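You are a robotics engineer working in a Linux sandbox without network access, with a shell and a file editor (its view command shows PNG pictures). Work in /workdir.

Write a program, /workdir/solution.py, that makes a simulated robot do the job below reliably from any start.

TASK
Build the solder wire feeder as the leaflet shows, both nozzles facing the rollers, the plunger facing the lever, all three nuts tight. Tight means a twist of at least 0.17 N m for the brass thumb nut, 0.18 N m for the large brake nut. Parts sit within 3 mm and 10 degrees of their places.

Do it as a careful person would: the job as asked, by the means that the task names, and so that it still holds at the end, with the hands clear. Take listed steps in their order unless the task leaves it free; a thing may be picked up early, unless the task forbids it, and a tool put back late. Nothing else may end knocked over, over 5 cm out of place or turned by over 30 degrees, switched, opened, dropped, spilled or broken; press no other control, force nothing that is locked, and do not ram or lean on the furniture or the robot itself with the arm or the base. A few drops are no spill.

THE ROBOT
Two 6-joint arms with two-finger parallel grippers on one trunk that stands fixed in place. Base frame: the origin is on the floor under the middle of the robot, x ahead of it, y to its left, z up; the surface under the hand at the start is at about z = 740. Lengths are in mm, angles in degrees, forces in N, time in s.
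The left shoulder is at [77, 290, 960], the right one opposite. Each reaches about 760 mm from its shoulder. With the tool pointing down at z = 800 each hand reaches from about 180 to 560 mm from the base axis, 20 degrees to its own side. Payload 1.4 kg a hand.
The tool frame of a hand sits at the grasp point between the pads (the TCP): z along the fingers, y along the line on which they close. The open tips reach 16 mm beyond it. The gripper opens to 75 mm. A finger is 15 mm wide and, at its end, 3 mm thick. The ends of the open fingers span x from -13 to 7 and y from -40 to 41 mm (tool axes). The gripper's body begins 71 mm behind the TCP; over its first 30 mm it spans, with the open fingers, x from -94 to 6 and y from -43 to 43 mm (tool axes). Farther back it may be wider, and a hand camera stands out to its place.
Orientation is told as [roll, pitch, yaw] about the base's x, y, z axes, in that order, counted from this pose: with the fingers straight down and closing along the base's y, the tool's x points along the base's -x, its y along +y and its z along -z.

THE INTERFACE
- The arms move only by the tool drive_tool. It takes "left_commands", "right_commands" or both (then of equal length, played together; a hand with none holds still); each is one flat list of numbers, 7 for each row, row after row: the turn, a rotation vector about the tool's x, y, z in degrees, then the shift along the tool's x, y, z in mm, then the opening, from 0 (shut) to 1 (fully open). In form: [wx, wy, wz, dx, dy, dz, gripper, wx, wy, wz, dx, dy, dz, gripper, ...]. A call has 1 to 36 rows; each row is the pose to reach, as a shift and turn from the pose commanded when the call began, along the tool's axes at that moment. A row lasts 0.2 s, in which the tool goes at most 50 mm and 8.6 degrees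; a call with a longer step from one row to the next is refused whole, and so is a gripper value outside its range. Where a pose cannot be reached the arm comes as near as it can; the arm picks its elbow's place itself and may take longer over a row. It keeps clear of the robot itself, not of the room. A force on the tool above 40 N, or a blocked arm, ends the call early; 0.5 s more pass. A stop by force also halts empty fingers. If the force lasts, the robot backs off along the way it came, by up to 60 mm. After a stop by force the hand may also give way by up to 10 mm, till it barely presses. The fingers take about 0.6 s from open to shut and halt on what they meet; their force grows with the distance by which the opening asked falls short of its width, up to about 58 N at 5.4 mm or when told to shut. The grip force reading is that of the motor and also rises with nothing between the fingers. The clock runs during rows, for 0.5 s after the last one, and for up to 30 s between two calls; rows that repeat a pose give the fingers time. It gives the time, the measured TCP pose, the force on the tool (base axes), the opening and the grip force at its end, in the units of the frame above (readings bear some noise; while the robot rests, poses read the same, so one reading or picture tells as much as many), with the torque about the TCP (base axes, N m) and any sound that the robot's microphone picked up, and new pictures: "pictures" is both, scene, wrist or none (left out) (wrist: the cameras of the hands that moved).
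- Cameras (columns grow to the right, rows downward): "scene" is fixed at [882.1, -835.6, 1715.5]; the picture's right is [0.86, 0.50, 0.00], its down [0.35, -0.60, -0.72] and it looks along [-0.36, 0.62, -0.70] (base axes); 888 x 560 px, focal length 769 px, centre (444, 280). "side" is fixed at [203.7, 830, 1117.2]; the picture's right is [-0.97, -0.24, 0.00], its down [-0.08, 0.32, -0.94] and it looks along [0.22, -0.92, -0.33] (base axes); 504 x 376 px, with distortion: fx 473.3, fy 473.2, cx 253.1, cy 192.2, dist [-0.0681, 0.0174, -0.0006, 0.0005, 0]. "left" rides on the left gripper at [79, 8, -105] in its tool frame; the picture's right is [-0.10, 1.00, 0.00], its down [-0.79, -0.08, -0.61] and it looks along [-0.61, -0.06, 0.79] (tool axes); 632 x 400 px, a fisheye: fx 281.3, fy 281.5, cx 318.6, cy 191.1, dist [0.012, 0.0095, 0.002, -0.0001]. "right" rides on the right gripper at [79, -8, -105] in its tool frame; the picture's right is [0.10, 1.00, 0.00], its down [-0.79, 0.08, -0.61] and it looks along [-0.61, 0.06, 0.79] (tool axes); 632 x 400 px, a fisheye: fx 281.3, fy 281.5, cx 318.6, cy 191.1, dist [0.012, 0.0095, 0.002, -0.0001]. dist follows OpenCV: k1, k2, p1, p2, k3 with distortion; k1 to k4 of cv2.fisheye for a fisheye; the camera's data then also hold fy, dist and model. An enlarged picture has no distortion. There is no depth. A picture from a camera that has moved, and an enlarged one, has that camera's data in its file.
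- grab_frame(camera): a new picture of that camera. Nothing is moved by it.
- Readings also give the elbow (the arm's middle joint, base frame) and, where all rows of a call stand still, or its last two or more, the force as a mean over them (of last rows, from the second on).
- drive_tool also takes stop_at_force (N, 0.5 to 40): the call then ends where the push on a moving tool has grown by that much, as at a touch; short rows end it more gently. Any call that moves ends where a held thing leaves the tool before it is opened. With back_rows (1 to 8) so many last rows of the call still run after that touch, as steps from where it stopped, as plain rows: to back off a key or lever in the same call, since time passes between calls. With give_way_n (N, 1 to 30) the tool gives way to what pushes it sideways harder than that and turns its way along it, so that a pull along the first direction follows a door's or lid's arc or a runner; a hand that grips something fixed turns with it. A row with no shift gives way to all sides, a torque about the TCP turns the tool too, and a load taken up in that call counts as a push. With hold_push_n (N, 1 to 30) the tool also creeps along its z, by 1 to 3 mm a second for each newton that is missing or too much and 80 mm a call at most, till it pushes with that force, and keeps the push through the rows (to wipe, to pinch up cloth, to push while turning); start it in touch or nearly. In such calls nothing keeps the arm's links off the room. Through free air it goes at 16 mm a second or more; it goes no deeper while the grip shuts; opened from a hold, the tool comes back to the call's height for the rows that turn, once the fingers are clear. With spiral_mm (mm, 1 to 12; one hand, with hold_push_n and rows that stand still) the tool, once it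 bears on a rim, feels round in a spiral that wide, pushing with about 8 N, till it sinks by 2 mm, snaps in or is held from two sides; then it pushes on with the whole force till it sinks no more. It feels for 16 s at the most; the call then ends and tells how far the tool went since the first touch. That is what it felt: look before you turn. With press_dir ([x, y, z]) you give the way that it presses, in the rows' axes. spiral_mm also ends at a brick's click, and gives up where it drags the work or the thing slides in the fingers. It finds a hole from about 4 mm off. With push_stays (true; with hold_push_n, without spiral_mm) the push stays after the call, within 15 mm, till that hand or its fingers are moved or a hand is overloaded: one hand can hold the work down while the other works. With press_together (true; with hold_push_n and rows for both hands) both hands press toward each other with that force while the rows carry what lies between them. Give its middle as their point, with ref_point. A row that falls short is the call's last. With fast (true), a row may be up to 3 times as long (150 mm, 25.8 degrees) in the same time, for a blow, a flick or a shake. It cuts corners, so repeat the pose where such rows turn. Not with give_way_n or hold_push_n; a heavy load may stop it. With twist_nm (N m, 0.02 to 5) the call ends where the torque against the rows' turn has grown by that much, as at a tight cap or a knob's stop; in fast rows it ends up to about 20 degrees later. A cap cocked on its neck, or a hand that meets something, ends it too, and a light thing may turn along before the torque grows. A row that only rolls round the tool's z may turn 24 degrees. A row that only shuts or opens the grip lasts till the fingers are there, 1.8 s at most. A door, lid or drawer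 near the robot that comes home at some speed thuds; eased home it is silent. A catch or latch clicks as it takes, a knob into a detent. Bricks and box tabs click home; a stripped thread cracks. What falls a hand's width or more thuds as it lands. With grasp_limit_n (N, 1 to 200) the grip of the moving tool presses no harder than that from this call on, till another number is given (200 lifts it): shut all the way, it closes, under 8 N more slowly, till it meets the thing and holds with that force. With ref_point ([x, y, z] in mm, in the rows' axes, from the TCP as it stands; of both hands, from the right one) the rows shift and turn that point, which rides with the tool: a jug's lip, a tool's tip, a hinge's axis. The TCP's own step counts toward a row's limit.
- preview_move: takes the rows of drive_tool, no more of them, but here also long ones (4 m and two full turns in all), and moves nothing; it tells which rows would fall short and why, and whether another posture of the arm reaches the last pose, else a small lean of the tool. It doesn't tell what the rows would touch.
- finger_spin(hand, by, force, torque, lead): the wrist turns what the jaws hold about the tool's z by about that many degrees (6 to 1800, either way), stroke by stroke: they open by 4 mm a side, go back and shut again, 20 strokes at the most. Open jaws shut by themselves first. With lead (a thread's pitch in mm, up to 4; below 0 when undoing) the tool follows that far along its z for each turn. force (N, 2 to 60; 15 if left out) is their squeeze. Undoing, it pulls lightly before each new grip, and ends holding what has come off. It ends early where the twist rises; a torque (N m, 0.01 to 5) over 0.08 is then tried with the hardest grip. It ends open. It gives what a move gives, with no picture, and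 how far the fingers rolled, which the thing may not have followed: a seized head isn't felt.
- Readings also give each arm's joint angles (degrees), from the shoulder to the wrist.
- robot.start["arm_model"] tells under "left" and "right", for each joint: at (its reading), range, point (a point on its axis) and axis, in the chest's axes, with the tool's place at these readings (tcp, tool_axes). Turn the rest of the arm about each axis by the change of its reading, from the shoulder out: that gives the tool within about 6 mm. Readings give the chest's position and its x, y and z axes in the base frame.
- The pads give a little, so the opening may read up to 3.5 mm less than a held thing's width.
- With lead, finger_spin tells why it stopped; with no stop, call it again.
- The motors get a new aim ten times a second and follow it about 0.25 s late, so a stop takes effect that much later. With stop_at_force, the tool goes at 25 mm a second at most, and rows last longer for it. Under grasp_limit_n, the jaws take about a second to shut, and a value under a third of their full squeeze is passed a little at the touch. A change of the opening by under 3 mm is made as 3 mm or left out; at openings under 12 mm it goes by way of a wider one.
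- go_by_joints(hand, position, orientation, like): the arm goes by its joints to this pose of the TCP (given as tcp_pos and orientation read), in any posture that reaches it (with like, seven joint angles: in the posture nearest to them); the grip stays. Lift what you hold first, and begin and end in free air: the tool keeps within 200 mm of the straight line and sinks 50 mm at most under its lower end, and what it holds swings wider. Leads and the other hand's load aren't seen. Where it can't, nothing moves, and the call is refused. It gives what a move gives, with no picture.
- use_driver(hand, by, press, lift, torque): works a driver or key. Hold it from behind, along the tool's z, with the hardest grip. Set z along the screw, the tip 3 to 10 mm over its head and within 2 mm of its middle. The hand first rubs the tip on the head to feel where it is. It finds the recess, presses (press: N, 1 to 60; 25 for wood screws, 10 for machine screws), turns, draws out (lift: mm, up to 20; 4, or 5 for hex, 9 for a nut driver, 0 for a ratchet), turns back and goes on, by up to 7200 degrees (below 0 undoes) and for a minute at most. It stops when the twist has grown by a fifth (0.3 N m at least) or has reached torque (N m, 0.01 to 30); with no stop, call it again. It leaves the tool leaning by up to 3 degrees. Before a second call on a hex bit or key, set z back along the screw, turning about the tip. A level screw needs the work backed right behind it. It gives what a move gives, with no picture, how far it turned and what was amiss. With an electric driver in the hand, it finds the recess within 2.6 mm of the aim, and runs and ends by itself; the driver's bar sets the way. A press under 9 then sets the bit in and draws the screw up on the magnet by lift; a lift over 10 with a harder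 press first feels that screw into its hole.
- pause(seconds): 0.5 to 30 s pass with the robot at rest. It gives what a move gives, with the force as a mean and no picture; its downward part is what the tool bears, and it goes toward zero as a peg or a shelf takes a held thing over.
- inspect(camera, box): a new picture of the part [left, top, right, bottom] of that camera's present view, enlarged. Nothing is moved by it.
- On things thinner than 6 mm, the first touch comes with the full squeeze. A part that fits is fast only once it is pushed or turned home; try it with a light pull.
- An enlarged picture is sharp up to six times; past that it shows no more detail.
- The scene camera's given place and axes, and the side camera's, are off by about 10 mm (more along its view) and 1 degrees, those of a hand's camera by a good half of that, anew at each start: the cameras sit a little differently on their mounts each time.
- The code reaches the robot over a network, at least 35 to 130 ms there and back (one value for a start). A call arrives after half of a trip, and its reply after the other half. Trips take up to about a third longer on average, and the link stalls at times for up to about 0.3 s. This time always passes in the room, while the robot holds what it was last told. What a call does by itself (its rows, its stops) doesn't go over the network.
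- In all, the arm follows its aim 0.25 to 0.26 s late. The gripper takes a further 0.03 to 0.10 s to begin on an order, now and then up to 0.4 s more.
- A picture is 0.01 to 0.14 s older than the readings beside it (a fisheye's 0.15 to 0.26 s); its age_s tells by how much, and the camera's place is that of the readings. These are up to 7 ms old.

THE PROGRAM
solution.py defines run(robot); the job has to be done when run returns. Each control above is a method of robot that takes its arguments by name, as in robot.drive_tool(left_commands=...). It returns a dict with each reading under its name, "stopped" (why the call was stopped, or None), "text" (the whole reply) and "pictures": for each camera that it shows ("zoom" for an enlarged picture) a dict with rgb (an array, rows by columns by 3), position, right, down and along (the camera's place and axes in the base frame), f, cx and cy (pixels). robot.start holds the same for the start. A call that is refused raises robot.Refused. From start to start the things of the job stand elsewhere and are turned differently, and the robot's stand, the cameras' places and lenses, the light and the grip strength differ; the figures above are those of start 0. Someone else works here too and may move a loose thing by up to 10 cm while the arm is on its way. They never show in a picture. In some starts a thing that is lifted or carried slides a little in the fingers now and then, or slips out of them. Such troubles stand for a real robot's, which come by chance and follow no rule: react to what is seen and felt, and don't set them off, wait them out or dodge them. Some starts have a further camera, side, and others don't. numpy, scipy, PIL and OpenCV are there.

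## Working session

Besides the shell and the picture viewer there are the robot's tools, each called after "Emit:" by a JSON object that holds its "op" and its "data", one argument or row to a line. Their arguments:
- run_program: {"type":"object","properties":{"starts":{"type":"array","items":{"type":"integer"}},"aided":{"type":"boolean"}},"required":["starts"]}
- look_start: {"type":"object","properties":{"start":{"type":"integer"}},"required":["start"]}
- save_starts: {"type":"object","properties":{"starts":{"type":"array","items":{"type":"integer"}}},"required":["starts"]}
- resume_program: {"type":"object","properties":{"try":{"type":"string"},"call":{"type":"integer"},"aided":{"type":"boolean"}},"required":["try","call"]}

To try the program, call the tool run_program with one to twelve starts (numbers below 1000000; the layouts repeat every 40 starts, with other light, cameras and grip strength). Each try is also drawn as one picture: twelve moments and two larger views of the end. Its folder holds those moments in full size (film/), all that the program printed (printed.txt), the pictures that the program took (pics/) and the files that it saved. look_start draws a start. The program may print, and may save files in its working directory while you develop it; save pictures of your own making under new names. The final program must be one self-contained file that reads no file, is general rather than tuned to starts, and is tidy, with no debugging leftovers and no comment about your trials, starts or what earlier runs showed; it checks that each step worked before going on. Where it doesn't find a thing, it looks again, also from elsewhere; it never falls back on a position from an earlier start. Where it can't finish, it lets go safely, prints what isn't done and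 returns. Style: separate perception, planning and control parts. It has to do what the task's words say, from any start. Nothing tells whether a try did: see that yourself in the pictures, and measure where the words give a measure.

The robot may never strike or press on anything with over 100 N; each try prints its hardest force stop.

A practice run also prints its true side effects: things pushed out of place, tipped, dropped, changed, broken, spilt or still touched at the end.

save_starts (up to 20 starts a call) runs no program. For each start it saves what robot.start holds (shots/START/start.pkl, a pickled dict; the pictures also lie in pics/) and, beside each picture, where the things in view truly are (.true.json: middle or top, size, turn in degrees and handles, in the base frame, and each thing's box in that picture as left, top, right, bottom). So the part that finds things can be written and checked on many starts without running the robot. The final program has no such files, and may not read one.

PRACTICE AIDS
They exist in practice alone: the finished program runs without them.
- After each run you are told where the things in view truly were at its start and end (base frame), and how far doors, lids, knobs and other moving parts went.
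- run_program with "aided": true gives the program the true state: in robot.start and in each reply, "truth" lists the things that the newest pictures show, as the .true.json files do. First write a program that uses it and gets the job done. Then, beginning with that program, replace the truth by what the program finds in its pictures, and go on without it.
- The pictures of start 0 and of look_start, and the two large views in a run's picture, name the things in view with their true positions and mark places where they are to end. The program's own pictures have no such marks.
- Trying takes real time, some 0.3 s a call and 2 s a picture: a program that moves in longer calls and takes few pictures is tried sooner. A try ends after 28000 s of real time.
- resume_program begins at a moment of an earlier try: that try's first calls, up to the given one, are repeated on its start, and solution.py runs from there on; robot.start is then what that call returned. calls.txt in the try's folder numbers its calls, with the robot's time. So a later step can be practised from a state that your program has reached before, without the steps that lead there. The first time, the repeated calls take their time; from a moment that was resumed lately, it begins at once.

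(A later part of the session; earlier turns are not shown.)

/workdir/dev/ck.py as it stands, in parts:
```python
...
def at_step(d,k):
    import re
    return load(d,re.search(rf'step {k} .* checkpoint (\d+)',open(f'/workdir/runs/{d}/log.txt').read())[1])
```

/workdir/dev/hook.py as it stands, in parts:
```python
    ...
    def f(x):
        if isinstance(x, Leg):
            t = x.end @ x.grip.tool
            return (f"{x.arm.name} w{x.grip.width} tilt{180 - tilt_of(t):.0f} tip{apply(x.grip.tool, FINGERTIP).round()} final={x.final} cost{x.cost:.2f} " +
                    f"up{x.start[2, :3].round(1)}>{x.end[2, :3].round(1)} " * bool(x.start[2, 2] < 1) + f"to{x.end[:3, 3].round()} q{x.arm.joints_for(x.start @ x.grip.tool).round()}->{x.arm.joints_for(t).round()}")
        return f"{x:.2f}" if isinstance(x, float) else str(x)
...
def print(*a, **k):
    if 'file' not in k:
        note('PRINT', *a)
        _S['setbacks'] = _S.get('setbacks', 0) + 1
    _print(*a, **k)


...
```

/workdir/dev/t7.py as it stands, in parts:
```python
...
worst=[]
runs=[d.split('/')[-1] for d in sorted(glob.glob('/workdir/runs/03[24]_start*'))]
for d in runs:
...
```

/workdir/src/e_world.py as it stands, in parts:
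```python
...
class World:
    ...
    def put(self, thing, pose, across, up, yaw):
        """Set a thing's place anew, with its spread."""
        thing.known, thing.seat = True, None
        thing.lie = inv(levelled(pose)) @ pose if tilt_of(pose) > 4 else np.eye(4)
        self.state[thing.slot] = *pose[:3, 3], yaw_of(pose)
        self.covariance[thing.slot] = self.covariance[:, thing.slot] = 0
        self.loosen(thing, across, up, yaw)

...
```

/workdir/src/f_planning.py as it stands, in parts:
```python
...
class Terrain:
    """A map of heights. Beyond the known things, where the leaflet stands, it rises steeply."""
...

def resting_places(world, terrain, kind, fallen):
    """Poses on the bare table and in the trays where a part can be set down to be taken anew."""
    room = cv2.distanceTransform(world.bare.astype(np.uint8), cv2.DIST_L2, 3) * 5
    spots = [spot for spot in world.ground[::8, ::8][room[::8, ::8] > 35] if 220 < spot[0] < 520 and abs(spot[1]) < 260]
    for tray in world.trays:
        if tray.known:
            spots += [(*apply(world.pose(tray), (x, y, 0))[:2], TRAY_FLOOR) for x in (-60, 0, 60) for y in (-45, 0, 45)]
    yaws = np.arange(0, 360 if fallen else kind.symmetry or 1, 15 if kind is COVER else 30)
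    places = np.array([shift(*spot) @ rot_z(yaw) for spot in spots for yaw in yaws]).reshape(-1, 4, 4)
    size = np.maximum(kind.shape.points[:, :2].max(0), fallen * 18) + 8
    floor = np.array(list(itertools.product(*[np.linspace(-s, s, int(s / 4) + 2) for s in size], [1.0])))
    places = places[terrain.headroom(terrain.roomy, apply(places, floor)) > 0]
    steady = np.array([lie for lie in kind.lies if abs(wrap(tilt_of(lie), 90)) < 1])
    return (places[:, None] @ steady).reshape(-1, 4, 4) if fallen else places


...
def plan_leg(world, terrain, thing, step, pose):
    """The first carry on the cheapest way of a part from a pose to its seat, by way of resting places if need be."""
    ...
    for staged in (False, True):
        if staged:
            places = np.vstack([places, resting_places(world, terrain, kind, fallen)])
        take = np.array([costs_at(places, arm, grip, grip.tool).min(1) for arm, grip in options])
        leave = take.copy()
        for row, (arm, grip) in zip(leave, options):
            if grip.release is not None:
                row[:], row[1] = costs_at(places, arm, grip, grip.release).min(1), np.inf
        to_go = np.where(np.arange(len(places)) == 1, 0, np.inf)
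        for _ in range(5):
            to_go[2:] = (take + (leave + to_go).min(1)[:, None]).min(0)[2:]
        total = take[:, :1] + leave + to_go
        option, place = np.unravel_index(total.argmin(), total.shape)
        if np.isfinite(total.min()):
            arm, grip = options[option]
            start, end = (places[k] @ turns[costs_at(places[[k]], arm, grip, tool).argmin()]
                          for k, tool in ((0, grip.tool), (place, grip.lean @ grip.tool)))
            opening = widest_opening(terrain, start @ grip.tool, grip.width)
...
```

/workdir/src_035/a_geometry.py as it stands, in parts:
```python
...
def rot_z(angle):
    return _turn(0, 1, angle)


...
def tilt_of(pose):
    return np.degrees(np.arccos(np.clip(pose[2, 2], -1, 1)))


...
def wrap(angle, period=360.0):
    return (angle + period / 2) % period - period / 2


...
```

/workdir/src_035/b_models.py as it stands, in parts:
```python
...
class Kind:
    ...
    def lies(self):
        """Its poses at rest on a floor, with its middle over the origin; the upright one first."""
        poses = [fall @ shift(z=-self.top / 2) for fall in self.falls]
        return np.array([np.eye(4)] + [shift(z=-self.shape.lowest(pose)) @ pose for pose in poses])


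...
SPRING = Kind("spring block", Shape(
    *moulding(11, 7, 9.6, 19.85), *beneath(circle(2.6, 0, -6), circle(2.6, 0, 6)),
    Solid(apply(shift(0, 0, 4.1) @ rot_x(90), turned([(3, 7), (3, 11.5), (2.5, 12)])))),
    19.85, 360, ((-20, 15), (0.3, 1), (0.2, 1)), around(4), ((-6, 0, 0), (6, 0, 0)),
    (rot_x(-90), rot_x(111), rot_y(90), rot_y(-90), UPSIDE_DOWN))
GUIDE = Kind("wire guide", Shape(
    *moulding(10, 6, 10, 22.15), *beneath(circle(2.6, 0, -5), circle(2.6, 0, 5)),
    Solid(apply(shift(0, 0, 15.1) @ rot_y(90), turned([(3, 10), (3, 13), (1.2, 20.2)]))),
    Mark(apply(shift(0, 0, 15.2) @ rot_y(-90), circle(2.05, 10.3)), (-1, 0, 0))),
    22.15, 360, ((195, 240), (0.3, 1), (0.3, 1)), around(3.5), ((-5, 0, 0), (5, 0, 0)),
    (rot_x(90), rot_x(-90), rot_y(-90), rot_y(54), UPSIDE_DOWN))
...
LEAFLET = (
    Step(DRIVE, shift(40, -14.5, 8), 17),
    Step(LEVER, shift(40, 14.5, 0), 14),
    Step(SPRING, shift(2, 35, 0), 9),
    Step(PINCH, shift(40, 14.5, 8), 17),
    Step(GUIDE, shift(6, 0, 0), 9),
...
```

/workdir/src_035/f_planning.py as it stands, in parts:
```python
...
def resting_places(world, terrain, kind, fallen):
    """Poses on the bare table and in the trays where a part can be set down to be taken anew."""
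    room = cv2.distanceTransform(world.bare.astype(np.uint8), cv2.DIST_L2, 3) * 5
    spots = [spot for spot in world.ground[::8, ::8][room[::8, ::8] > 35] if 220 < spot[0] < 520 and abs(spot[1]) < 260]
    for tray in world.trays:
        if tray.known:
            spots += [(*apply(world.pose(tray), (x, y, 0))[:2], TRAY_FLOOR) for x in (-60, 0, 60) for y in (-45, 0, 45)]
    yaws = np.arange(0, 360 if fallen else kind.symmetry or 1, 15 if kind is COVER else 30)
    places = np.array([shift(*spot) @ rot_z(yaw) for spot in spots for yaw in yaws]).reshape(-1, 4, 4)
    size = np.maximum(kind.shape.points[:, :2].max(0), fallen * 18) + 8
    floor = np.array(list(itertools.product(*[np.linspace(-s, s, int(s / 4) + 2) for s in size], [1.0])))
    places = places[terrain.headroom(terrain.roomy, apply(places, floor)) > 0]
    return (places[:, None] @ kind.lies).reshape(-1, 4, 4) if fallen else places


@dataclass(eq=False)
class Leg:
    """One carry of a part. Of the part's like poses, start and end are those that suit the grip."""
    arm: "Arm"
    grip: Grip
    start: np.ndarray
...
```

```bash
cd /workdir; cat src/b_models.py; cat src/e_world.py
```

```text
# =============================================================================
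# Models: the feeder as the leaflet shows it, and the gripper
# =============================================================================

def pin(x, y, radius, height, tip, taper):
    return Solid(turned([(radius, 0), (radius, height - taper), (tip, height)], x, y))


def square(half, z, x=0.0, y=0.0):
    return np.array([(x + a * half, y + b * half, z) for a, b in ((1, 1), (-1, 1), (-1, -1), (1, -1))])


# The housing's frame lies in the middle of its deck, x pointing away from the spool stud.
HOUSING = Shape(
    Solid(block((-125, 125), (-52, 52), (-32, -4), 4.0), weight=0.15),
    Solid(block((-123, 123), (-50, 50), (-4, 0), 1.0), weight=0.3),
    pin(-88, 20, 3.92, 60.2, 2.85, 1.5),
    pin(-24, -18, 2.92, 40, 2, 1.5),
    pin(106, 18, 2.92, 40, 2, 1.5),
    pin(-1, 14.5, 2.6, 12, 1.4, 2),
    pin(81, 14.5, 3, 14, 1.8, 2),
    *[pin(x, y, 2, 9, 0.8, 2) for x, y in ((1, 0), (11, 0), (69, 0), (79, 0), (-4, 35), (8, 35))],
    Solid(turned([(7, 0), (7, 7.4), (6.4, 8)], 40, -14.5), crease=50),
    Solid(np.vstack([square(h, z, 40, -14.5) for h, z in ((3.5, 8), (3.5, 23), (2, 25))]), crease=20),
    *[Mark(circle(2.95, 0.2, x, y)) for x in (-116, 116) for y in (-43, 43)],
)


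def beneath(*lines):
    """Marks on a part's underside."""
    return [Mark(line, (0, 0, -1)) for line in lines]


def ring(radius, height, *rims):
    return Shape(Solid(turned([(radius, 0), (radius, height)])),
                 *[Mark(circle(r, height)) for r in rims], *beneath(*[circle(r, 0) for r in rims]))


def moulding(x, y, seam, height):
    """The pieces of a block with softened edges and a seam round its sides."""
    def rim(inset, z):
        corners = (1, -1), (1, 1), (-1, 1), (-1, -1), (1, -1)
        return np.array([(a * (x - inset), b * (y - inset), z) for a, b in corners])

    return (Solid(block((-x, x), (-y, y), (0, height), 0.4)), Mark(rim(0.12, height - 0.12)[:4], weight=0.3),
            *[Mark(rim(0, seam)[k:k + 2], rot_z(90 * k)[:3, 0], 0.2, closed=False) for k in range(4)])


def thumb_nut(radius, hub, bore):
    face = radius - 0.9
    return Shape(Solid(turned([(radius, 5.9), (radius, 14)]), crease=100, weight=0.3),
                 Solid(turned([(face, 5), (face, 15)]), weight=0), Solid(turned([(hub, 0), (hub, 10)]), weight=0.5),
                 Mark(circle(face, 15)), Mark(circle(bore, 15), weight=2),
                 Mark(circle(face, 5), (0, 0, -1), 0.3), Mark(circle(bore, 0), (0, 0, -1), 2))


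@dataclass(eq=False)
class Kind:
    """A sort of part. Its frame lies in the middle of its underside."""
    name: str
    shape: Shape
    top: float                  # height of its top face
    symmetry: float             # turn after which it looks the same, 0 if round
    colour: tuple               # ranges of hue, saturation and value on its top face
    spots: tuple                # where on the top face that colour is
    holes: tuple = ((0, 0, 0),)  # where its pins go in
    falls: tuple = ()           # the turns after which it can lie still, other than upright

    @cached_property
    def lies(self):
        """Its poses at rest on a floor, with its middle over the origin; the upright one first."""
        poses = [fall @ shift(z=-self.top / 2) for fall in self.falls]
        return np.array([np.eye(4)] + [shift(z=-self.shape.lowest(pose)) @ pose for pose in poses])


def around(radius):
    return (radius, 0), (0, radius), (-radius, 0), (0, -radius)


ANY_HUE = (0, 360)
ON_RIM, UPSIDE_DOWN = rot_y(90), rot_y(180)
BASE = Kind("housing", HOUSING, 0, 360, (ANY_HUE, (0, 0.35), (0.1, 1)), around(30))
DRIVE = Kind("drive roller", Shape(
    Solid(turned([(13.5, 0), (14, 0.5), (14, 6), (13, 7)]), weight=0.6),
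    Solid(turned([(13, 7), (14, 8), (14, 13.5), (13.5, 14)]), weight=0.6),
    Mark(square(3.85, 14), weight=2), *beneath(square(3.85, 0))),
    14, 90, (ANY_HUE, (0, 0.3), (0.15, 1)), around(9), falls=(ON_RIM, ON_RIM @ rot_z(45)))
LEVER = Kind("pinch lever", Shape(
    Solid(block((-49.85, 49.85), (-6.8, 6.8), (0.2, 7.85))), Solid(turned([(3, 8), (3, 22), (1.5, 25.2)])),
    Mark(circle(3.6, 8, -41)), Mark(circle(3.6, 8, 41)), *beneath(circle(3.6, 0.1, -41), circle(3.6, 0.1, 41))),
    8, 180, ((15, 60), (0.3, 1), (0.3, 1)), around(5), ((-41, 0, 0), (41, 0, 0)), (rot_x(90),))
PINCH = Kind("pinch roller", ring(13.5, 14, 8, 3.3), 14, 0, (ANY_HUE, (0, 0.5), (0, 0.55)), around(11), falls=(ON_RIM,))
SPRING = Kind("spring block", Shape(
    *moulding(11, 7, 9.6, 19.85), *beneath(circle(2.6, 0, -6), circle(2.6, 0, 6)),
    Solid(apply(shift(0, 0, 4.1) @ rot_x(90), turned([(3, 7), (3, 11.5), (2.5, 12)])))),
    19.85, 360, ((-20, 15), (0.3, 1), (0.2, 1)), around(4), ((-6, 0, 0), (6, 0, 0)),
    (rot_x(-90), rot_x(111), rot_y(90), rot_y(-90), UPSIDE_DOWN))
GUIDE = Kind("wire guide", Shape(
    *moulding(10, 6, 10, 22.15), *beneath(circle(2.6, 0, -5), circle(2.6, 0, 5)),
    Solid(apply(shift(0, 0, 15.1) @ rot_y(90), turned([(3, 10), (3, 13), (1.2, 20.2)]))),
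    Mark(apply(shift(0, 0, 15.2) @ rot_y(-90), circle(2.05, 10.3)), (-1, 0, 0))),
    22.15, 360, ((195, 240), (0.3, 1), (0.3, 1)), around(3.5), ((-5, 0, 0), (5, 0, 0)),
    (rot_x(90), rot_x(-90), rot_y(-90), rot_y(54), UPSIDE_DOWN))
SLEEVE = Kind("spacer sleeve", ring(7.5, 27, 3.4), 27, 0, (ANY_HUE, (0, 0.25), (0.45, 1)), around(5.4), falls=(ON_RIM,))
COVER = Kind("cover", Shape(
    Solid(block((-79, 79), (-28, 28), (0, 5))), Mark(circle(4, 5, -65, -18)), Mark(circle(4, 5, 65, 18))),
    5, 180, ((20, 80), (0.15, 0.9), (0.2, 1)), around(18), ((-65, -18, 0), (65, 18, 0)))
BRASS_NUT = Kind("brass nut", thumb_nut(12.36, 7, 3.35), 15, 0, ((20, 75), (0.15, 1), (0.15, 1)), around(7.5),
                 falls=(rot_y(48), ON_RIM, UPSIDE_DOWN))
DISC = Kind("brake disc", ring(20, 9, 4.5), 9, 0, ((0, 45), (0.2, 0.9), (0.15, 1)), around(12), falls=(ON_RIM,))
SPOOL = Kind("spool", Shape(
    Solid(turned([(26, 0), (26, 2)]), weight=0.6), Solid(turned([(22, 2), (22, 30)]), crease=100, weight=0.3),
    Solid(turned([(26, 30), (26, 32)])), Mark(circle(20, 32.35)), Mark(circle(4.75, 32)), *beneath(circle(4.75, 0))),
    32, 0, ((50, 100), (0.2, 1), (0.3, 1)), around(23), falls=(ON_RIM,))
COLLAR = Kind("pressure collar", ring(11, 10, 4.5), 10, 0, (ANY_HUE, (0, 0.25), (0.35, 1)), around(7.7),
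              falls=(ON_RIM,))
BRAKE_NUT = Kind("brake nut", thumb_nut(16.8, 8, 4.35), 15, 0, (ANY_HUE, (0, 0.45), (0, 0.65)), around(10),
                 falls=(ON_RIM, UPSIDE_DOWN))
TRAY = Kind("tray", Shape(
    Solid(np.vstack([turned([(8, 0.5), (8, 9)], x, y) for x in (-111, 111) for y in (-86, 86)]), crease=100)),
    9, 180, (ANY_HUE, (0, 1), (0, 1)), around(50))

WORKSPACE = (170, 790), (-620, 620)     # ranges of x and y in which things are looked for
TABLE = 740.0
TRAY_FLOOR, COVER_RESTS, DECK = TABLE + 4, TABLE + 12, TABLE + 34


@dataclass(eq=False)
class Step:
    """One part of the leaflet."""
    kind: Kind
    seat: np.ndarray            # its place in the housing's frame
    entry: float                # how far above that it meets the tips of its pins
    pitch: float = 0.0          # of the thread, for a nut


LEAFLET = (
    Step(DRIVE, shift(40, -14.5, 8), 17),
    Step(LEVER, shift(40, 14.5, 0), 14),
    Step(SPRING, shift(2, 35, 0), 9),
    Step(PINCH, shift(40, 14.5, 8), 17),
    Step(GUIDE, shift(6, 0, 0), 9),
    Step(GUIDE, shift(74, 0, 0) @ rot_z(180), 9),
    Step(SLEEVE, shift(-24, -18, 0), 40),
    Step(SLEEVE, shift(106, 18, 0), 40),
    Step(COVER, shift(41, 0, 27), 13),
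    Step(BRASS_NUT, shift(-24, -18, 32), 8, 1.0),
    Step(BRASS_NUT, shift(106, 18, 32), 8, 1.0),
    Step(DISC, shift(-88, 20, 0), 60),
    Step(SPOOL, shift(-88, 20, 9), 51),
    Step(COLLAR, shift(-88, 20, 41), 19),
    Step(BRAKE_NUT, shift(-88, 20, 51), 9.4, 1.25),
)

# The hand in the tool's frame. A finger's sections: z, x of its back edge, thickness.
FINGER_SECTIONS = ((16, -4.2, 2.8), (1.7, -17.1, 5.3), (-11.6, -29.1, 7.6), (-30.3, -47, 15.2), (-48, -72, 23),
                   (-54, -94, 26), (-80, -94, 28))
FINGERS = {side: Shape(*[Solid([(x, side * y, z) for z, back, thick in pair for x in (6.8, back) for y in (0, thick)])
                         for pair in zip(FINGER_SECTIONS, FINGER_SECTIONS[1:])]) for side in (1, -1)}
PALM = Shape(Solid(block((-94, 6), (-45, 45), (-200, -68))))
RESTS = Shape(*[Solid(block((x - 8, x + 8), (-23, 23), (-12, 0))) for x in (-40, 40)],      # under the cover
              Solid(block((-40, 40), (-14, 14), (-12, -7))))
BEAM = Shape(Solid(block((-79, 160), (-434, 434), (793, 857))))     # the arms stand on it; in the base frame


def finger_outline(opening):
    """The fingers' silhouette as the hand's own camera sees it."""
    line = np.array([(7.03, 15.18, -30.29), (6.73, 7.59, -11.59), (6.57, 2.76, 16.0), (5.76, 0.1, 16.09),
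                     (-4.33, 0, 15.83), (-17.13, 0, 1.66), (-40.76, 1.63, -24.52)]) + (0, opening / 2, 0)
    return Shape(*[Mark(line * (1, side, 1), (0.7, 0, -0.7), closed=False) for side in (1, -1)])


def gripper_blockers(tool, opening, margin):
    return [(FINGERS[side], tool @ shift(0, side * opening / 2), margin) for side in FINGERS] + [(PALM, tool, margin)]
# =============================================================================
# Perception: where the things are, and how the arms' readings err
# =============================================================================

class Thing:
    """One thing on the table, and what has become of it."""

    def __init__(self, kind, slot):
        self.kind = kind
        self.shape = kind.shape     # the housing's grows with the parts that are done
        self.slot = slot            # of its x, y, z and yaw in the world's state
        self.lie = np.eye(4)        # how it is tilted, after that yaw
        self.seat = None            # its pose on the housing, once it is fitted
        self.known = self.moved = self.done = False
        self.carries = Counter()    # how often each arm and grip has been tried to carry it,
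        self.strokes = Counter()    # and to screw it down

    def lose(self):
        self.known, self.moved, self.seat = False, True, None

    @property
    def may_have_fallen(self):
        return self.moved and len(self.kind.falls) > 0


def identify(picture, thing, place, doubt, blockers):
    """The best fit of a thing over a place on the floor, and that one of its kind's lies which it has."""
    kind, found = thing.kind, []
    yaws = {360: (0, 180), 90: range(0, 90, 18)}.get(kind.symmetry, (0,))
    lies, tries = kind.lies[:1], 300 if kind in (BASE, COVER) else 30
    if thing.may_have_fallen:
        lies, yaws, tries = kind.lies, range(0, 360, 18), 12
    for lie in lies:
        fit = locate(picture, thing.shape, place @ rot_z(np.array(yaws)) @ lie, carried(doubt, lie), blockers, tries)
        found.append((fit if found else right_way_round(picture, kind, fit, blockers, 0), lie))
    best = max(found, key=lambda item: item[0].evidence)
    return best if best[0].evidence > 1.1 * found[0][0].evidence else found[0]


class World:
    """A Kalman filter over the things' places and each arm's joint offsets and camera mount."""

    ARM_SPREAD = (0.8, 0.8, 0.8, 2.5, 2.5, 2.5, 3, 3, 6, 0.5, 0.5, 0.5)     # six joints, then the mount's twist

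    def __init__(self, arms):
        kinds = [BASE, TRAY, TRAY] + [step.kind for step in LEAFLET]
        self.arms = arms
        self.things = [Thing(kind, 12 * len(arms) + 4 * k + np.arange(4)) for k, kind in enumerate(kinds)]
        self.housing, self.trays, self.parts = self.things[0], self.things[1:3], self.things[3:]
        self.covariance = np.diag(np.square(self.ARM_SPREAD * len(arms) + (0.0,) * 4 * len(kinds)))
        self.state = np.zeros(len(self.covariance))
        for k, arm in enumerate(arms):
            arm.errors = self.state[12 * k:12 * k + 12]
        self.cover, self.cover_rests = self.things[kinds.index(COVER)], None
        self.ground = np.stack(np.meshgrid(*[np.arange(*span, 5.0) for span in WORKSPACE], TABLE), -1)[:, :, 0]
        self.bare = np.zeros(self.ground.shape[:2], bool)

    def pose(self, thing, state=None):
        if thing.seat is not None:
            return self.pose(self.housing, state) @ thing.seat
        x, y, z, yaw = (self.state if state is None else state)[thing.slot]
        return shift(x, y, z) @ rot_z(yaw) @ thing.lie

    def put(self, thing, pose, across, up, yaw):
        """Set a thing's place anew, with its spread."""
        thing.known, thing.seat = True, None
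        thing.lie = inv(levelled(pose)) @ pose if tilt_of(pose) > 4 else np.eye(4)
        self.state[thing.slot] = *pose[:3, 3], yaw_of(pose)
        self.covariance[thing.slot] = self.covariance[:, thing.slot] = 0
        self.loosen(thing, across, up, yaw)

    def loosen(self, thing, across, up, yaw):
        self.covariance[thing.slot, thing.slot] += np.square([across, across, up, yaw])

    def finish(self, thing):
        thing.done = True
        self.housing.shape = self.housing.shape.joined(thing.shape, thing.seat)

    def standing(self):
        return [thing for thing in self.things
                if thing.known and not thing.done and all(arm.held is not thing for arm in self.arms)]

    def blockers(self, arm, subject, housing=None):
        """All that can hide the subject from the arm's camera; housing is its pose there, if just seen."""
        view, tool = inv(arm.camera), inv(arm.mount)
        housing = view @ self.pose(self.housing) if housing is None else housing
        found = gripper_blockers(tool, arm.opening, 0.6 if subject is arm.held else 1.2) + [(BEAM, view, 5)]
        if arm.held not in (None, subject):
            found.append((arm.held.shape, tool @ arm.grasp, 1.5))
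        for thing in self.standing():
            if thing is not subject and thing.kind is not TRAY:
                pose = housing if thing is self.housing else view @ self.pose(thing)
                found.append((thing.shape, pose, 1.5 if subject is self.housing else -0.7))
        return found

    def _expect(self, predict):
        """A pose that follows from the state, its slopes and its covariance."""
        guess = predict(self.state)
        slopes = to_twist(inv(guess) @ [predict(self.state + step) for step in 0.01 * np.eye(len(self.state))]).T / 0.01
        return guess, slopes, slopes @ self.covariance @ slopes.T

    def _learn(self, predict, fit, noise):
        """Correct the state by a fit of a pose that follows from it."""
        guess, slopes, spread = self._expect(predict)
        gain = self.covariance @ slopes.T @ inv(np.eye(6) + fit.information @ (spread + noise))
        self.state += gain @ (fit.information @ to_twist(inv(guess) @ fit.pose) + fit.pull)
        self.covariance -= gain @ fit.information @ slopes @ self.covariance
        self.covariance = (self.covariance + self.covariance.T) / 2 + 1e-4 * np.eye(len(self.state))
        if self.cover.known and not self.cover.moved:
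            self.cover_rests = self.pose(self.cover)

    def _seen_by(self, arm, thing):
        return lambda state: inv(arm.camera_with(state[12 * self.arms.index(arm):][:12])) @ self.pose(thing, state)

    def _noise(self, thing, pose):
        own = spread_of(0.6, 0.6, 0.15, 0.15) if thing is self.housing else spread_of(1.2, 1.2, 1.0, 1.0)
        return own + carried(spread_of(0.2, 0.004 * norm(pose[:3, 3]), 0.1, 0.1), pose)

    def sight_fingers(self, arm):
        """Learn from the fingers' outline how the camera sits on the hand."""
        def predict(state):
            return inv(arm.given_mount @ from_twist(state[12 * self.arms.index(arm):][6:12]))

        shape = finger_outline(arm.opening)
        guess, _, spread = self._expect(predict)
        fit = locate(arm.look(apply(guess, shape.points)), shape, [guess], 1.5 * spread, tries=300)
        if fit.support > 0.7:
            self._learn(predict, fit, spread_of(0.1, 0.1, 0.1, 0.1))
        return fit.support > 0.7

    def sight_housing(self, arm):
        """Look at the housing where it is expected. Gives its pose as this arm sees it now, or None.

        If it is not just there, it may have been moved; failing that, the arm's calibration may be wrong.
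        """
        housing, picture, fit, covariance = self.housing, None, None, None
        predict, joints = self._seen_by(arm, housing), 12 * self.arms.index(arm) + np.arange(6)
        for across, yaw, bend, tries in ((0.2, 0.1, 0, 8), (6, 4, 0, 200), (0, 0, 2, 1000)):
            self.loosen(housing, across, 0, yaw)
            self.covariance[joints, joints] += bend ** 2
            guess, _, spread = self._expect(predict)
            picture, noise = picture or arm.look(apply(guess, housing.shape.points), 22), self._noise(housing, guess)
            other = locate(picture, housing.shape, [guess], 2 * (spread + noise), self.blockers(arm, housing), tries)
            if fit is None or other.support > max(fit.support + 0.05, 0.6) and other.count > 40:
                fit, covariance = other, self.covariance.copy()
            if fit.support > 0.72:
                break
        self.covariance = covariance
        if fit.support < 0.6 or fit.count < 25:
            return None
        self._learn(predict, fit, noise)
        return arm.camera @ fit.pose

    def sight(self, arm, part):
        """Look at a loose part where it is expected. Gives its pose as this arm sees it now, or None."""
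        predict, blockers, fit = self._seen_by(arm, part), self.blockers(arm, part), None
        self.loosen(part, 1, 0, 2)
        guess, _, spread = self._expect(predict)
        picture, noise = arm.look(apply(guess, part.shape.points), 22), self._noise(part, guess)
        for widening, tries in (((0, 0, 0, 0), 20), ((7, 1, 0, 17), 150), ((9, 4, 9, 14), 2000)):
            doubt = 2 * (spread + noise) + carried(spread_of(*widening), part.lie)
            other = locate(picture, part.shape, [guess], doubt, blockers, tries)
            if tilt_of(part.lie) < 20:
                other = right_way_round(picture, part.kind, other, blockers, 12)
            if fit is None or other.support > fit.support + 0.04 and other.evidence > fit.evidence:
                fit = other
            if fit.support > 0.84:
                break
        if fit.support < 0.66 or fit.count < 40:
            return None
        seen, expected = arm.camera @ fit.pose, self.pose(part)
        if tilt_of(seen @ inv(expected)) < 5:
            seen = levelled(seen, expected)
        if norm(to_twist(inv(expected) @ seen)) > 5:
            self.put(part, seen, 10, 3, 10)
        self._learn(predict, fit, noise)
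        return seen

    def sight_held(self, arm, doubt):
        """Measure how the held part sits in the fingers. Tells whether it is there, as far as can be seen."""
        shape, guess, blockers = arm.held.shape, inv(arm.mount) @ arm.grasp, self.blockers(arm, arm.held)
        picture = arm.look(apply(guess, shape.points), 28)
        if len(Outline(picture, shape, guess, blockers)) < 60:
            return arm.opening > 2
        for spread, tries in ((doubt, 12), ((4, 0.7, 4, 2, 12, 3), 200)):
            middle = shift(*-apply(arm.grasp, (0, 0, arm.held.kind.top))) @ arm.grasp
            spread = carried(np.diag(np.square(spread)), middle) + spread_of(0, 0, 0, spread[4])
            fit = locate(picture, shape, [guess], spread, blockers, tries)
            if fit.support > (0.7 if tries < 100 else 0.55) and fit.count > 35:
                spin = 0 if arm.held.kind.symmetry else yaw_of(inv(guess) @ fit.pose)
                arm.grasp = arm.mount @ fit.pose @ rot_z(-spin)
                return True
        return False

    def sight_seated(self, arm, thing, seat, rise=3.0):
        """A part's pose on the housing, looked for at its seat and above it; None if it is not there."""
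        housing = self.sight_housing(arm)
        if housing is None:
            return None
        housing, shape = inv(arm.camera) @ housing, thing.kind.shape
        guesses = [housing @ seat @ shift(z=z) for z in np.arange(0, rise, 4.0)]
        picture = arm.look(np.vstack([apply(guess, shape.points) for guess in guesses]), 14)
        blockers = self.blockers(arm, thing, housing)
        fit = locate(picture, shape, guesses, spread_of(0.7, 2, 1.5, 2), blockers, 25)
        fit = right_way_round(picture, thing.kind, fit, blockers, 15)
        return inv(housing) @ fit.pose if fit.support > 0.55 and fit.count > 30 else None

    def discover(self, arm, picture, wanted):
        """Search a picture for the wanted things, and check each find in a closer one."""
        for kind, fallen in dict.fromkeys((thing.kind, thing.may_have_fallen) for thing in wanted):
            missing = [thing for thing in wanted if (thing.kind, thing.may_have_fallen) == (kind, fallen)]
            for place in self._candidates(arm, picture, missing[0]):
                if self._is_vacant(kind, place) and self._confirm(arm, picture, missing[-1], place):
                    missing.pop()
                if not missing:
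                    break

    def _candidates(self, arm, picture, thing):
        """Places where the picture may show a thing. One that may have fallen is looked for on the deck, too."""
        kind, view = thing.kind, inv(arm.camera)
        floor = shift(z={BASE: DECK, TRAY: TABLE, COVER: COVER_RESTS}.get(kind, TRAY_FLOOR))
        if not thing.may_have_fallen:
            yield from (floor @ place for place in scan(picture, kind, view @ floor))
            return
        tiles, blockers, deck = lattice(*WORKSPACE, TILE)[:, 0], self.blockers(arm, thing), shift(z=DECK)
        yield from (floor @ place for place in scan_fallen(picture, kind, view @ floor, tiles, blockers))
        places = scan_fallen(picture, kind, view @ deck, tiles[self._over_housing(tiles, 0.7 * TILE)], blockers)
        yield from (deck @ place for place in places if self._over_housing(place[:3, 3]))

    def _over_housing(self, points, margin=0.0):
        return (np.abs(apply(inv(self.pose(self.housing)), points)) < HOUSING.points.max(0) + margin)[..., :2].all(-1)

    def _is_vacant(self, kind, place):
        rivals = [other for other in (self.trays if kind is TRAY else self.parts) if other.known]
        return all(norm((self.pose(other) - place)[:2, 3]) > (150 if kind is TRAY else 13) for other in rivals)

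    def _confirm(self, arm, picture, thing, place):
        """Tell whether a thing is at a place; if so, note how it lies."""
        kind, predict, blockers = thing.kind, self._seen_by(arm, thing), self.blockers(arm, thing)
        up = {BASE: 0.3, TRAY: 0.3, COVER: 6}.get(kind, 2)
        self.put(thing, place, 2 if thing.may_have_fallen else 8, up, 5)
        thing.known = False
        guess, _, spread = self._expect(predict)
        noise, may_lean = self._noise(thing, guess), kind is COVER and thing.moved
        doubt = 1.5 * (spread + noise) + spread_of(0, 0, 9 * may_lean, 0)
        fit, lie = identify(picture, thing, guess, doubt, blockers)
        if fit.support < 0.5:
            return False
        closer = arm.look(apply(fit.pose, thing.shape.points), 12)
        fit, lie = identify(closer, thing, fit.pose @ inv(lie), doubt / 2, blockers)
        spots = closer.project(apply(fit.pose, [(*spot, z) for spot in kind.spots for z in (kind.top, kind.top / 2)]))
        whole = len(Outline(closer, thing.shape, fit.pose))
        if (fit.support < (0.77 if kind is TRAY else 0.68) or fit.count < max(0.5 * whole, 55 if thing.moved else 30)
                or not closer.has_colour(spots, kind.colour).any()):
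            return False
        seen = arm.camera @ fit.pose
        note("found", kind.name, seen[:3, 3], seen[2, :3], fit.support, fit.count, whole)
        self.put(thing, seen if may_lean else shift(*place[:3, 3]) @ rot_z(yaw_of(seen @ inv(lie))) @ lie, 100, up, 30)
        self._learn(predict, fit, 4 * noise)
        return True

    def map_ground(self, arm, picture):
        """Note where the picture shows the table's own colour."""
        pixels = picture.project(apply(inv(arm.camera), self.ground))
        shown = picture.shows(pixels)
        for thing in self.standing():
            local = apply(inv(self.pose(thing)), self.ground)[..., :2]
            shown &= (np.abs(local) > thing.kind.shape.points[:, :2].max(0)).any(-1)
        if shown.any():
            colours = picture.colours(pixels) + 1
            tint = colours / colours.sum(-1, keepdims=True)
            self.bare |= shown & (norm(tint - np.median(tint[shown], axis=0), axis=-1) < 0.045)
```

```bash
cd /workdir/dev; cat ck.py; cat > t8.py <<'EOF'
import sys
from ck import *
import ck
mode=sys.argv[1]
G=plan_leg.__globals__
if mode=='all':
    import inspect,re
    src=open('/workdir/src_035/f_planning.py').read()
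    s=src[src.index('def resting_places'):src.index('@dataclass(eq=False)\nclass Leg')]
    exec(s,G)
runs=[d.split('/')[-1] for d in sorted(glob.glob('/workdir/runs/03[24]_start*'))]
for d in runs[::4]:
    for k in (2,9):
        try: f=at_step(d,k)
        except Exception as e: continue
        w=f.world; step=LEAFLET[k]; thing=next(p for p in w.parts if p.kind is step.kind and not p.done); p0=w.pose(thing); out=[]
        for n,lie in enumerate(step.kind.lies[1:]):
            pose=p0@rot_z(70*n)@lie; w.put(thing,pose,1,1,1); leg=plan_leg(w,Terrain(w,thing),thing,step,pose); out.append(leg and round(float(leg.cost),1))
        print(mode,d,step.kind.name,p0[:2,3].round(),out,flush=True)
EOF
(PYTHONPATH=. timeout 550 python3 t8.py all > p0.txt 2>&1 &  PYTHONPATH=. timeout 550 python3 t8.py steady > p1.txt 2>&1; wait); cat p0.txt p1.txt
```

```text
from common import *
import types
def load(d,call=None):
    src=open('/workdir/dev/hook.py').read(); g=globals(); g['_pickle']=pickle; g['_S']={}
    exec(src[src.index('def _load'):src.index('_fit = Fitter')],g)
    return _load(types.SimpleNamespace(start={}),f'/workdir/runs/{d}/ck{call}.pkl')
def at_step(d,k):
    import re
    return load(d,re.search(rf'step {k} .* checkpoint (\d+)',open(f'/workdir/runs/{d}/log.txt').read())[1])
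Traceback (most recent call last):
  File "/workdir/dev/t8.py", line 2, in <module>
    from ck import *
  File "/workdir/dev/ck.py", line 1, in <module>
    from common import *
  File "/workdir/dev/common.py", line 3, in <module>
    for _f in sorted(glob.glob('/workdir/src/*.py')): exec(compile(open(_f).read(),_f,'exec'))
                                                      ~~~~^^^^^^^^^^^^^^^^^^^^^^^^^^^^^^^^^^^^
  File "/workdir/src/a_geometry.py", line 14, in <module>
    import cv2
ModuleNotFoundError: No module named 'cv2'
Traceback (most recent call last):
  File "/workdir/dev/t8.py", line 2, in <module>
    from ck import *
  File "/workdir/dev/ck.py", line 1, in <module>
    from common import *
  File "/workdir/dev/common.py", line 3, in <module>
    for _f in sorted(glob.glob('/workdir/src/*.py')): exec(compile(open(_f).read(),_f,'exec'))
                                                      ~~~~^^^^^^^^^^^^^^^^^^^^^^^^^^^^^^^^^^^^
  File "/workdir/src/a_geometry.py", line 14, in <module>
    import cv2
ModuleNotFoundError: No module named 'cv2'
```

```bash
cd /workdir; python3 - <<'EOF'
p='src/f_planning.py'; s=open(p).read()
def sub(a,b):
    global s
    assert s.count(a)==1,a
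    s=s.replace(a,b)
sub('''    steady = np.array([lie for lie in kind.lies if abs(wrap(tilt_of(lie), 90)) < 1])
    return (places[:, None] @ steady).reshape(-1, 4, 4) if fallen else places
''','''    return (places[:, None] @ kind.lies).reshape(-1, 4, 4) if fallen else places


def may_topple(kind, places):
    """For each pose at rest: whether it is that of a block propped on its nozzle or plunger."""
    upright = np.abs(places[:, 2, 2])
    return (kind in (SPRING, GUIDE)) & (upright > 0.05) & (upright < 0.95)
''')
sub('''        to_go = np.where(np.arange(len(places)) == 1, 0, np.inf)
''','''        leave += 8 * may_topple(kind, places)
        to_go = np.where(np.arange(len(places)) == 1, 0, np.inf)
''')
open(p,'w').write(s)
EOF
dev/build.sh; cd dev; sed -i 's/for k in (2,9)/for k in (2,5,9)/' t8.py; timeout 550 python3 t8.py dear; cat ../src/g_arm.py
```

```text
built 2178 lines
dear 032_start264 spring block [ 498. -443.] [9.2, 14.3, 9.2, 9.2, 12.2]
dear 032_start264 wire guide [ 451. -359.] [13.3, 10.3, 9.3, 4.5, 10.4]
dear 032_start264 brass nut [515. 141.] [5.1, 5.2, 9.1]
dear 032_start268 spring block [ 687. -433.] [16.3, None, None, None, None]
dear 032_start268 wire guide [ 569. -327.] [13.4, 10.5, 9.4, 2.7, 13.4]
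dear 032_start268 brass nut [581. 171.] [5.0, 5.2, 9.1]
dear 032_start279 spring block [ 611. -470.] [10.4, 25.7, 15.3, None, 12.5]
dear 032_start279 wire guide [ 555. -394.] [13.3, 13.4, 9.3, 4.5, 10.4]
dear 032_start279 brass nut [478. 190.] [2.8, 5.2, 9.1]
dear 034_start321 spring block [ 569. -270.] [6.1, 15.0, 6.3, 9.2, 12.3]
dear 034_start321 wire guide [ 481. -235.] [13.3, 10.3, 9.3, 4.6, 10.4]
# =============================================================================
# Control: one arm
# =============================================================================

class Setback(Exception):
    """A step did not work out; it may when tried again."""


class Failure(Exception):
    """The job cannot be finished."""


class Arm:
    """An arm with its hand camera. Its poses are the readings, corrected by what is known of their errors."""

    FULL_OPENING = 75.0
    SMALLEST_MOVE = np.array([0.04, 0.06, 0.1, 0.1, 0.1, 0.2])

    def __init__(self, robot, name):
        self.robot, self.name, self.side = robot, name, 1 if name == "left" else -1
        self.lens = robot.start["pictures"][name]
        self.errors = np.zeros(12)
        self.play = np.zeros(6)
        self.aim = self._read_pose(robot.start)
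        self.aim_doubt = 1.0
        self.joints = inverse(self.side, self.aim)
        self.jaws = self.FULL_OPENING
        self.held = None
        self.grasp = np.eye(4)
        self.stops = 0      # how many travels in a row were stopped
        axes = np.transpose([self.lens[axis] for axis in ("right", "down", "along")])
        self.given_mount = inv(self.aim) @ make_pose(axes, self.lens["position"])
        self._read(robot.start)

    def _call(self, control, **arguments):
        try:
            return control(**arguments)
        except self.robot.Refused as refusal:
            raise Setback(f"the robot refused a call ({refusal})") from refusal

    # ----- readings

    def _read_pose(self, reply):
        turn = Rotation.from_euler("xyz", reply[f"{self.name}_orientation"], degrees=True)
        return make_pose(turn.as_matrix(), reply[f"{self.name}_tcp_pos"]) @ DOWN

    def _read(self, reply):
        self._pass_through(inverse(self.side, self._read_pose(reply)))
        self.opening = reply[f"{self.name}_opening"]
        self.force = np.array(reply[f"{self.name}_contact_force"])
        self.torque = np.array(reply[f"{self.name}_ft_torque"])

    def _pass_through(self, joints):
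        self.play = np.clip(self.play + (joints - self.joints) / BACKLASH, -1, 1)
        self.joints = joints

    def tool_at(self, joints, errors=None):
        return forward(self.side, joints + sag(joints) + (self.errors if errors is None else errors)[:6])

    def camera_with(self, errors):
        return self.tool_at(self.joints - BACKLASH * self.play, errors) @ self.given_mount @ from_twist(errors[6:])

    @property
    def mount(self):
        return self.given_mount @ from_twist(self.errors[6:])

    @property
    def tool(self):
        return self.tool_at(self.joints - BACKLASH * self.play)

    @property
    def camera(self):
        return self.tool @ self.mount

    def joints_for(self, tools):
        """The readings at which the tool truly has these poses."""
        joints = inverse(self.side, tools, self.errors[:6])
        return joints - sag(joints) - self.errors[:6]

    def room_at(self, tools):
        return joint_room(inverse(self.side, tools, self.errors[:6]) - self.errors[:6])

    # ----- camera

    def look(self, points, border=6):
        """An enlarged picture that takes in these points of the camera's frame."""
        lens = self.lens
        radius = np.maximum(norm(points[:, :2], axis=1), 1e-6)
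        angle = np.arctan2(radius, points[:, 2])
        angle *= 1 + lens["dist"][0] * angle ** 2
        pixels = lens["f"] * points[:, :2] * (angle / radius)[:, None] + (lens["cx"], lens["cy"])
        rows, columns = np.shape(lens["rgb"])[:2]
        first, last = np.array([columns / 2 - 210, 0]), np.array([columns / 2 + 210, rows])
        low, high = np.clip([pixels.min(0) - border, pixels.max(0) + border], first, last)
        half = np.clip((high - low).max() / 2, 53, 170)
        middle = np.clip((low + high) / 2, first + half, last - half)
        box = [float(v) for v in np.r_[middle - half, middle + half]]
        return Picture(self._call(self.robot.inspect, camera=self.name, box=box)["pictures"]["zoom"])

    # ----- motion

    def follow(self, path, jaws=None, rest=2, free=True, **options):
        """Drive through postures, one a row, leading each joint by its friction and backlash.

        free tells that the hand touches nothing on the way. Gives the reason for a stop, if there was one.
        """
        self.jaws = self.jaws if jaws is None else min(jaws, self.FULL_OPENING)
        motors, aims, play, links = [self.joints], [], self.play, self.joints - BACKLASH * self.play
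        for joints in path:
            way = np.clip((joints - links) / self.SMALLEST_MOVE, -1, 1)
            play, links = np.where(np.abs(way) == 1, (way, joints), (play, links))
            motors.append(joints + BACKLASH * play)
            aims.append(forward(self.side, motors[-1] + FRICTION_LAG * way))
        most = 25 if options.get("fast") else 8.4
        aims = [row for a, b in zip([self.aim] + aims, aims) for row in between(a, b, 48, most)]
        self.aim_doubt += 0.1 + 0.1 * len(aims)
        for first in range(0, len(aims), 32):
            line = [self.aim] + aims[first:first + 32]
            reply = self._drive(line[1:] + [aims[-1]] * rest * (first + 32 >= len(aims)), **options)
            if reply["stopped"]:
                self._read(reply)
                pose = self._read_pose(reply)
                self.aim = pose if "measured" in reply["stopped"] else nearest_on(line, pose)
                self.aim_doubt += 2
                return reply["stopped"]
        for joints in motors[:-1]:
            self._pass_through(joints)
        self._read(reply)
        if free and rest:
            self._trim_aim(self.joints - motors[-4:][0])
        return None

    def _trim_aim(self, moved):
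        """The motors' aim wanders; what friction does not explain of their lag is put down to that."""
        aimed = inverse(self.side, self.aim)
        lag = aimed - self.joints
        lag -= np.where(np.abs(moved) > 0.15, FRICTION_LAG * np.sign(moved), np.clip(lag, -FRICTION_LAG, FRICTION_LAG))
        self.aim_doubt /= 1 + self.aim_doubt
        self.aim = forward(self.side, aimed - self.aim_doubt * lag)

    def _drive(self, aims, **stops):
        rows = np.c_[np.roll(to_twist(inv(self.aim) @ np.array(aims)), 3, axis=1),
                     np.full(len(aims), self.jaws / self.FULL_OPENING)]
        reply = self._call(self.robot.drive_tool, **{f"{self.name}_commands": rows.ravel().tolist()}, **stops)
        self.aim = aims[-1]
        return reply

    def set_jaws(self, opening, rows=1, **options):
        self.jaws = min(opening, self.FULL_OPENING)
        self._read(self._drive([self.aim] * rows, **options))

    def is_shut_on(self, width):
        """Whether the jaws have halted on a thing of this width, allowing for the give of the pads."""
        return abs(self.opening + 1.3 - width) < 3

    def glide(self, *goals, pace=8.0, touch=None, **options):
        """Move the tool along straight lines, pace mm a row, or till it touches something with so many newtons."""
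        tools = [pose for a, b in zip([self.tool, *goals], goals) for pose in between(a, b, pace)]
        path = self.joints_for(np.array(tools))
        if touch:
            options["stop_at_force"] = touch if path[:, 2].min() > STRETCHED else 2.5 * touch
        return self.follow(path, **options)

    def settle(self, goal, tolerance, tries=3):
        """Correct the tool's place until it is near a goal."""
        for _ in range(tries):
            if norm((self.tool - goal)[:3, 3] * (1, 1, 0.7)) < tolerance:
                break
            self.glide(goal)

    def underside(self, tool, opening=0.0):
        """Height of the lowest point of the fingers and of what they hold."""
        points = FINGERTIP + np.outer((0.5, -0.5), (0, opening, 0))
        if self.held:
            points = np.vstack([points, apply(self.grasp, self.held.shape.points)])
        return apply(tool, points)[:, 2].min()

    def travel(self, goal, **options):
        """Go up, swing over and come down to a pose."""
        for _ in range(3):
            tool, opening = self.tool, self.opening
            up, over = (shift(z=max(CRUISE - self.underside(pose), 0)) @ pose for pose in (tool, goal))
            tools = between(tool, up, 18) + swing(self.side, up, over) + between(over, goal, 14) + [goal] * 4
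            path = self.joints_for(np.array(tools))
            # A braking arm coasts through the play of its first joint: overshoot and ease back, so the play is known.
            path[-7:, 0] += np.sign(path[-1, 0] - self.joints[0]) * np.array([0.6, 0.6, 0.6, 0.6, 0.4, 0.2, 0])
            if not self.follow(path, **options):
                self.stops = 0
                return
            if self.held and self.opening < opening - 3:
                raise Setback(f"the {self.held.kind.name} has slipped")
            if self.joints[2] > STRETCHED + 10:
                break
        self.stops += 1
        raise Setback(f"the {self.name} arm was stopped on its way")
```

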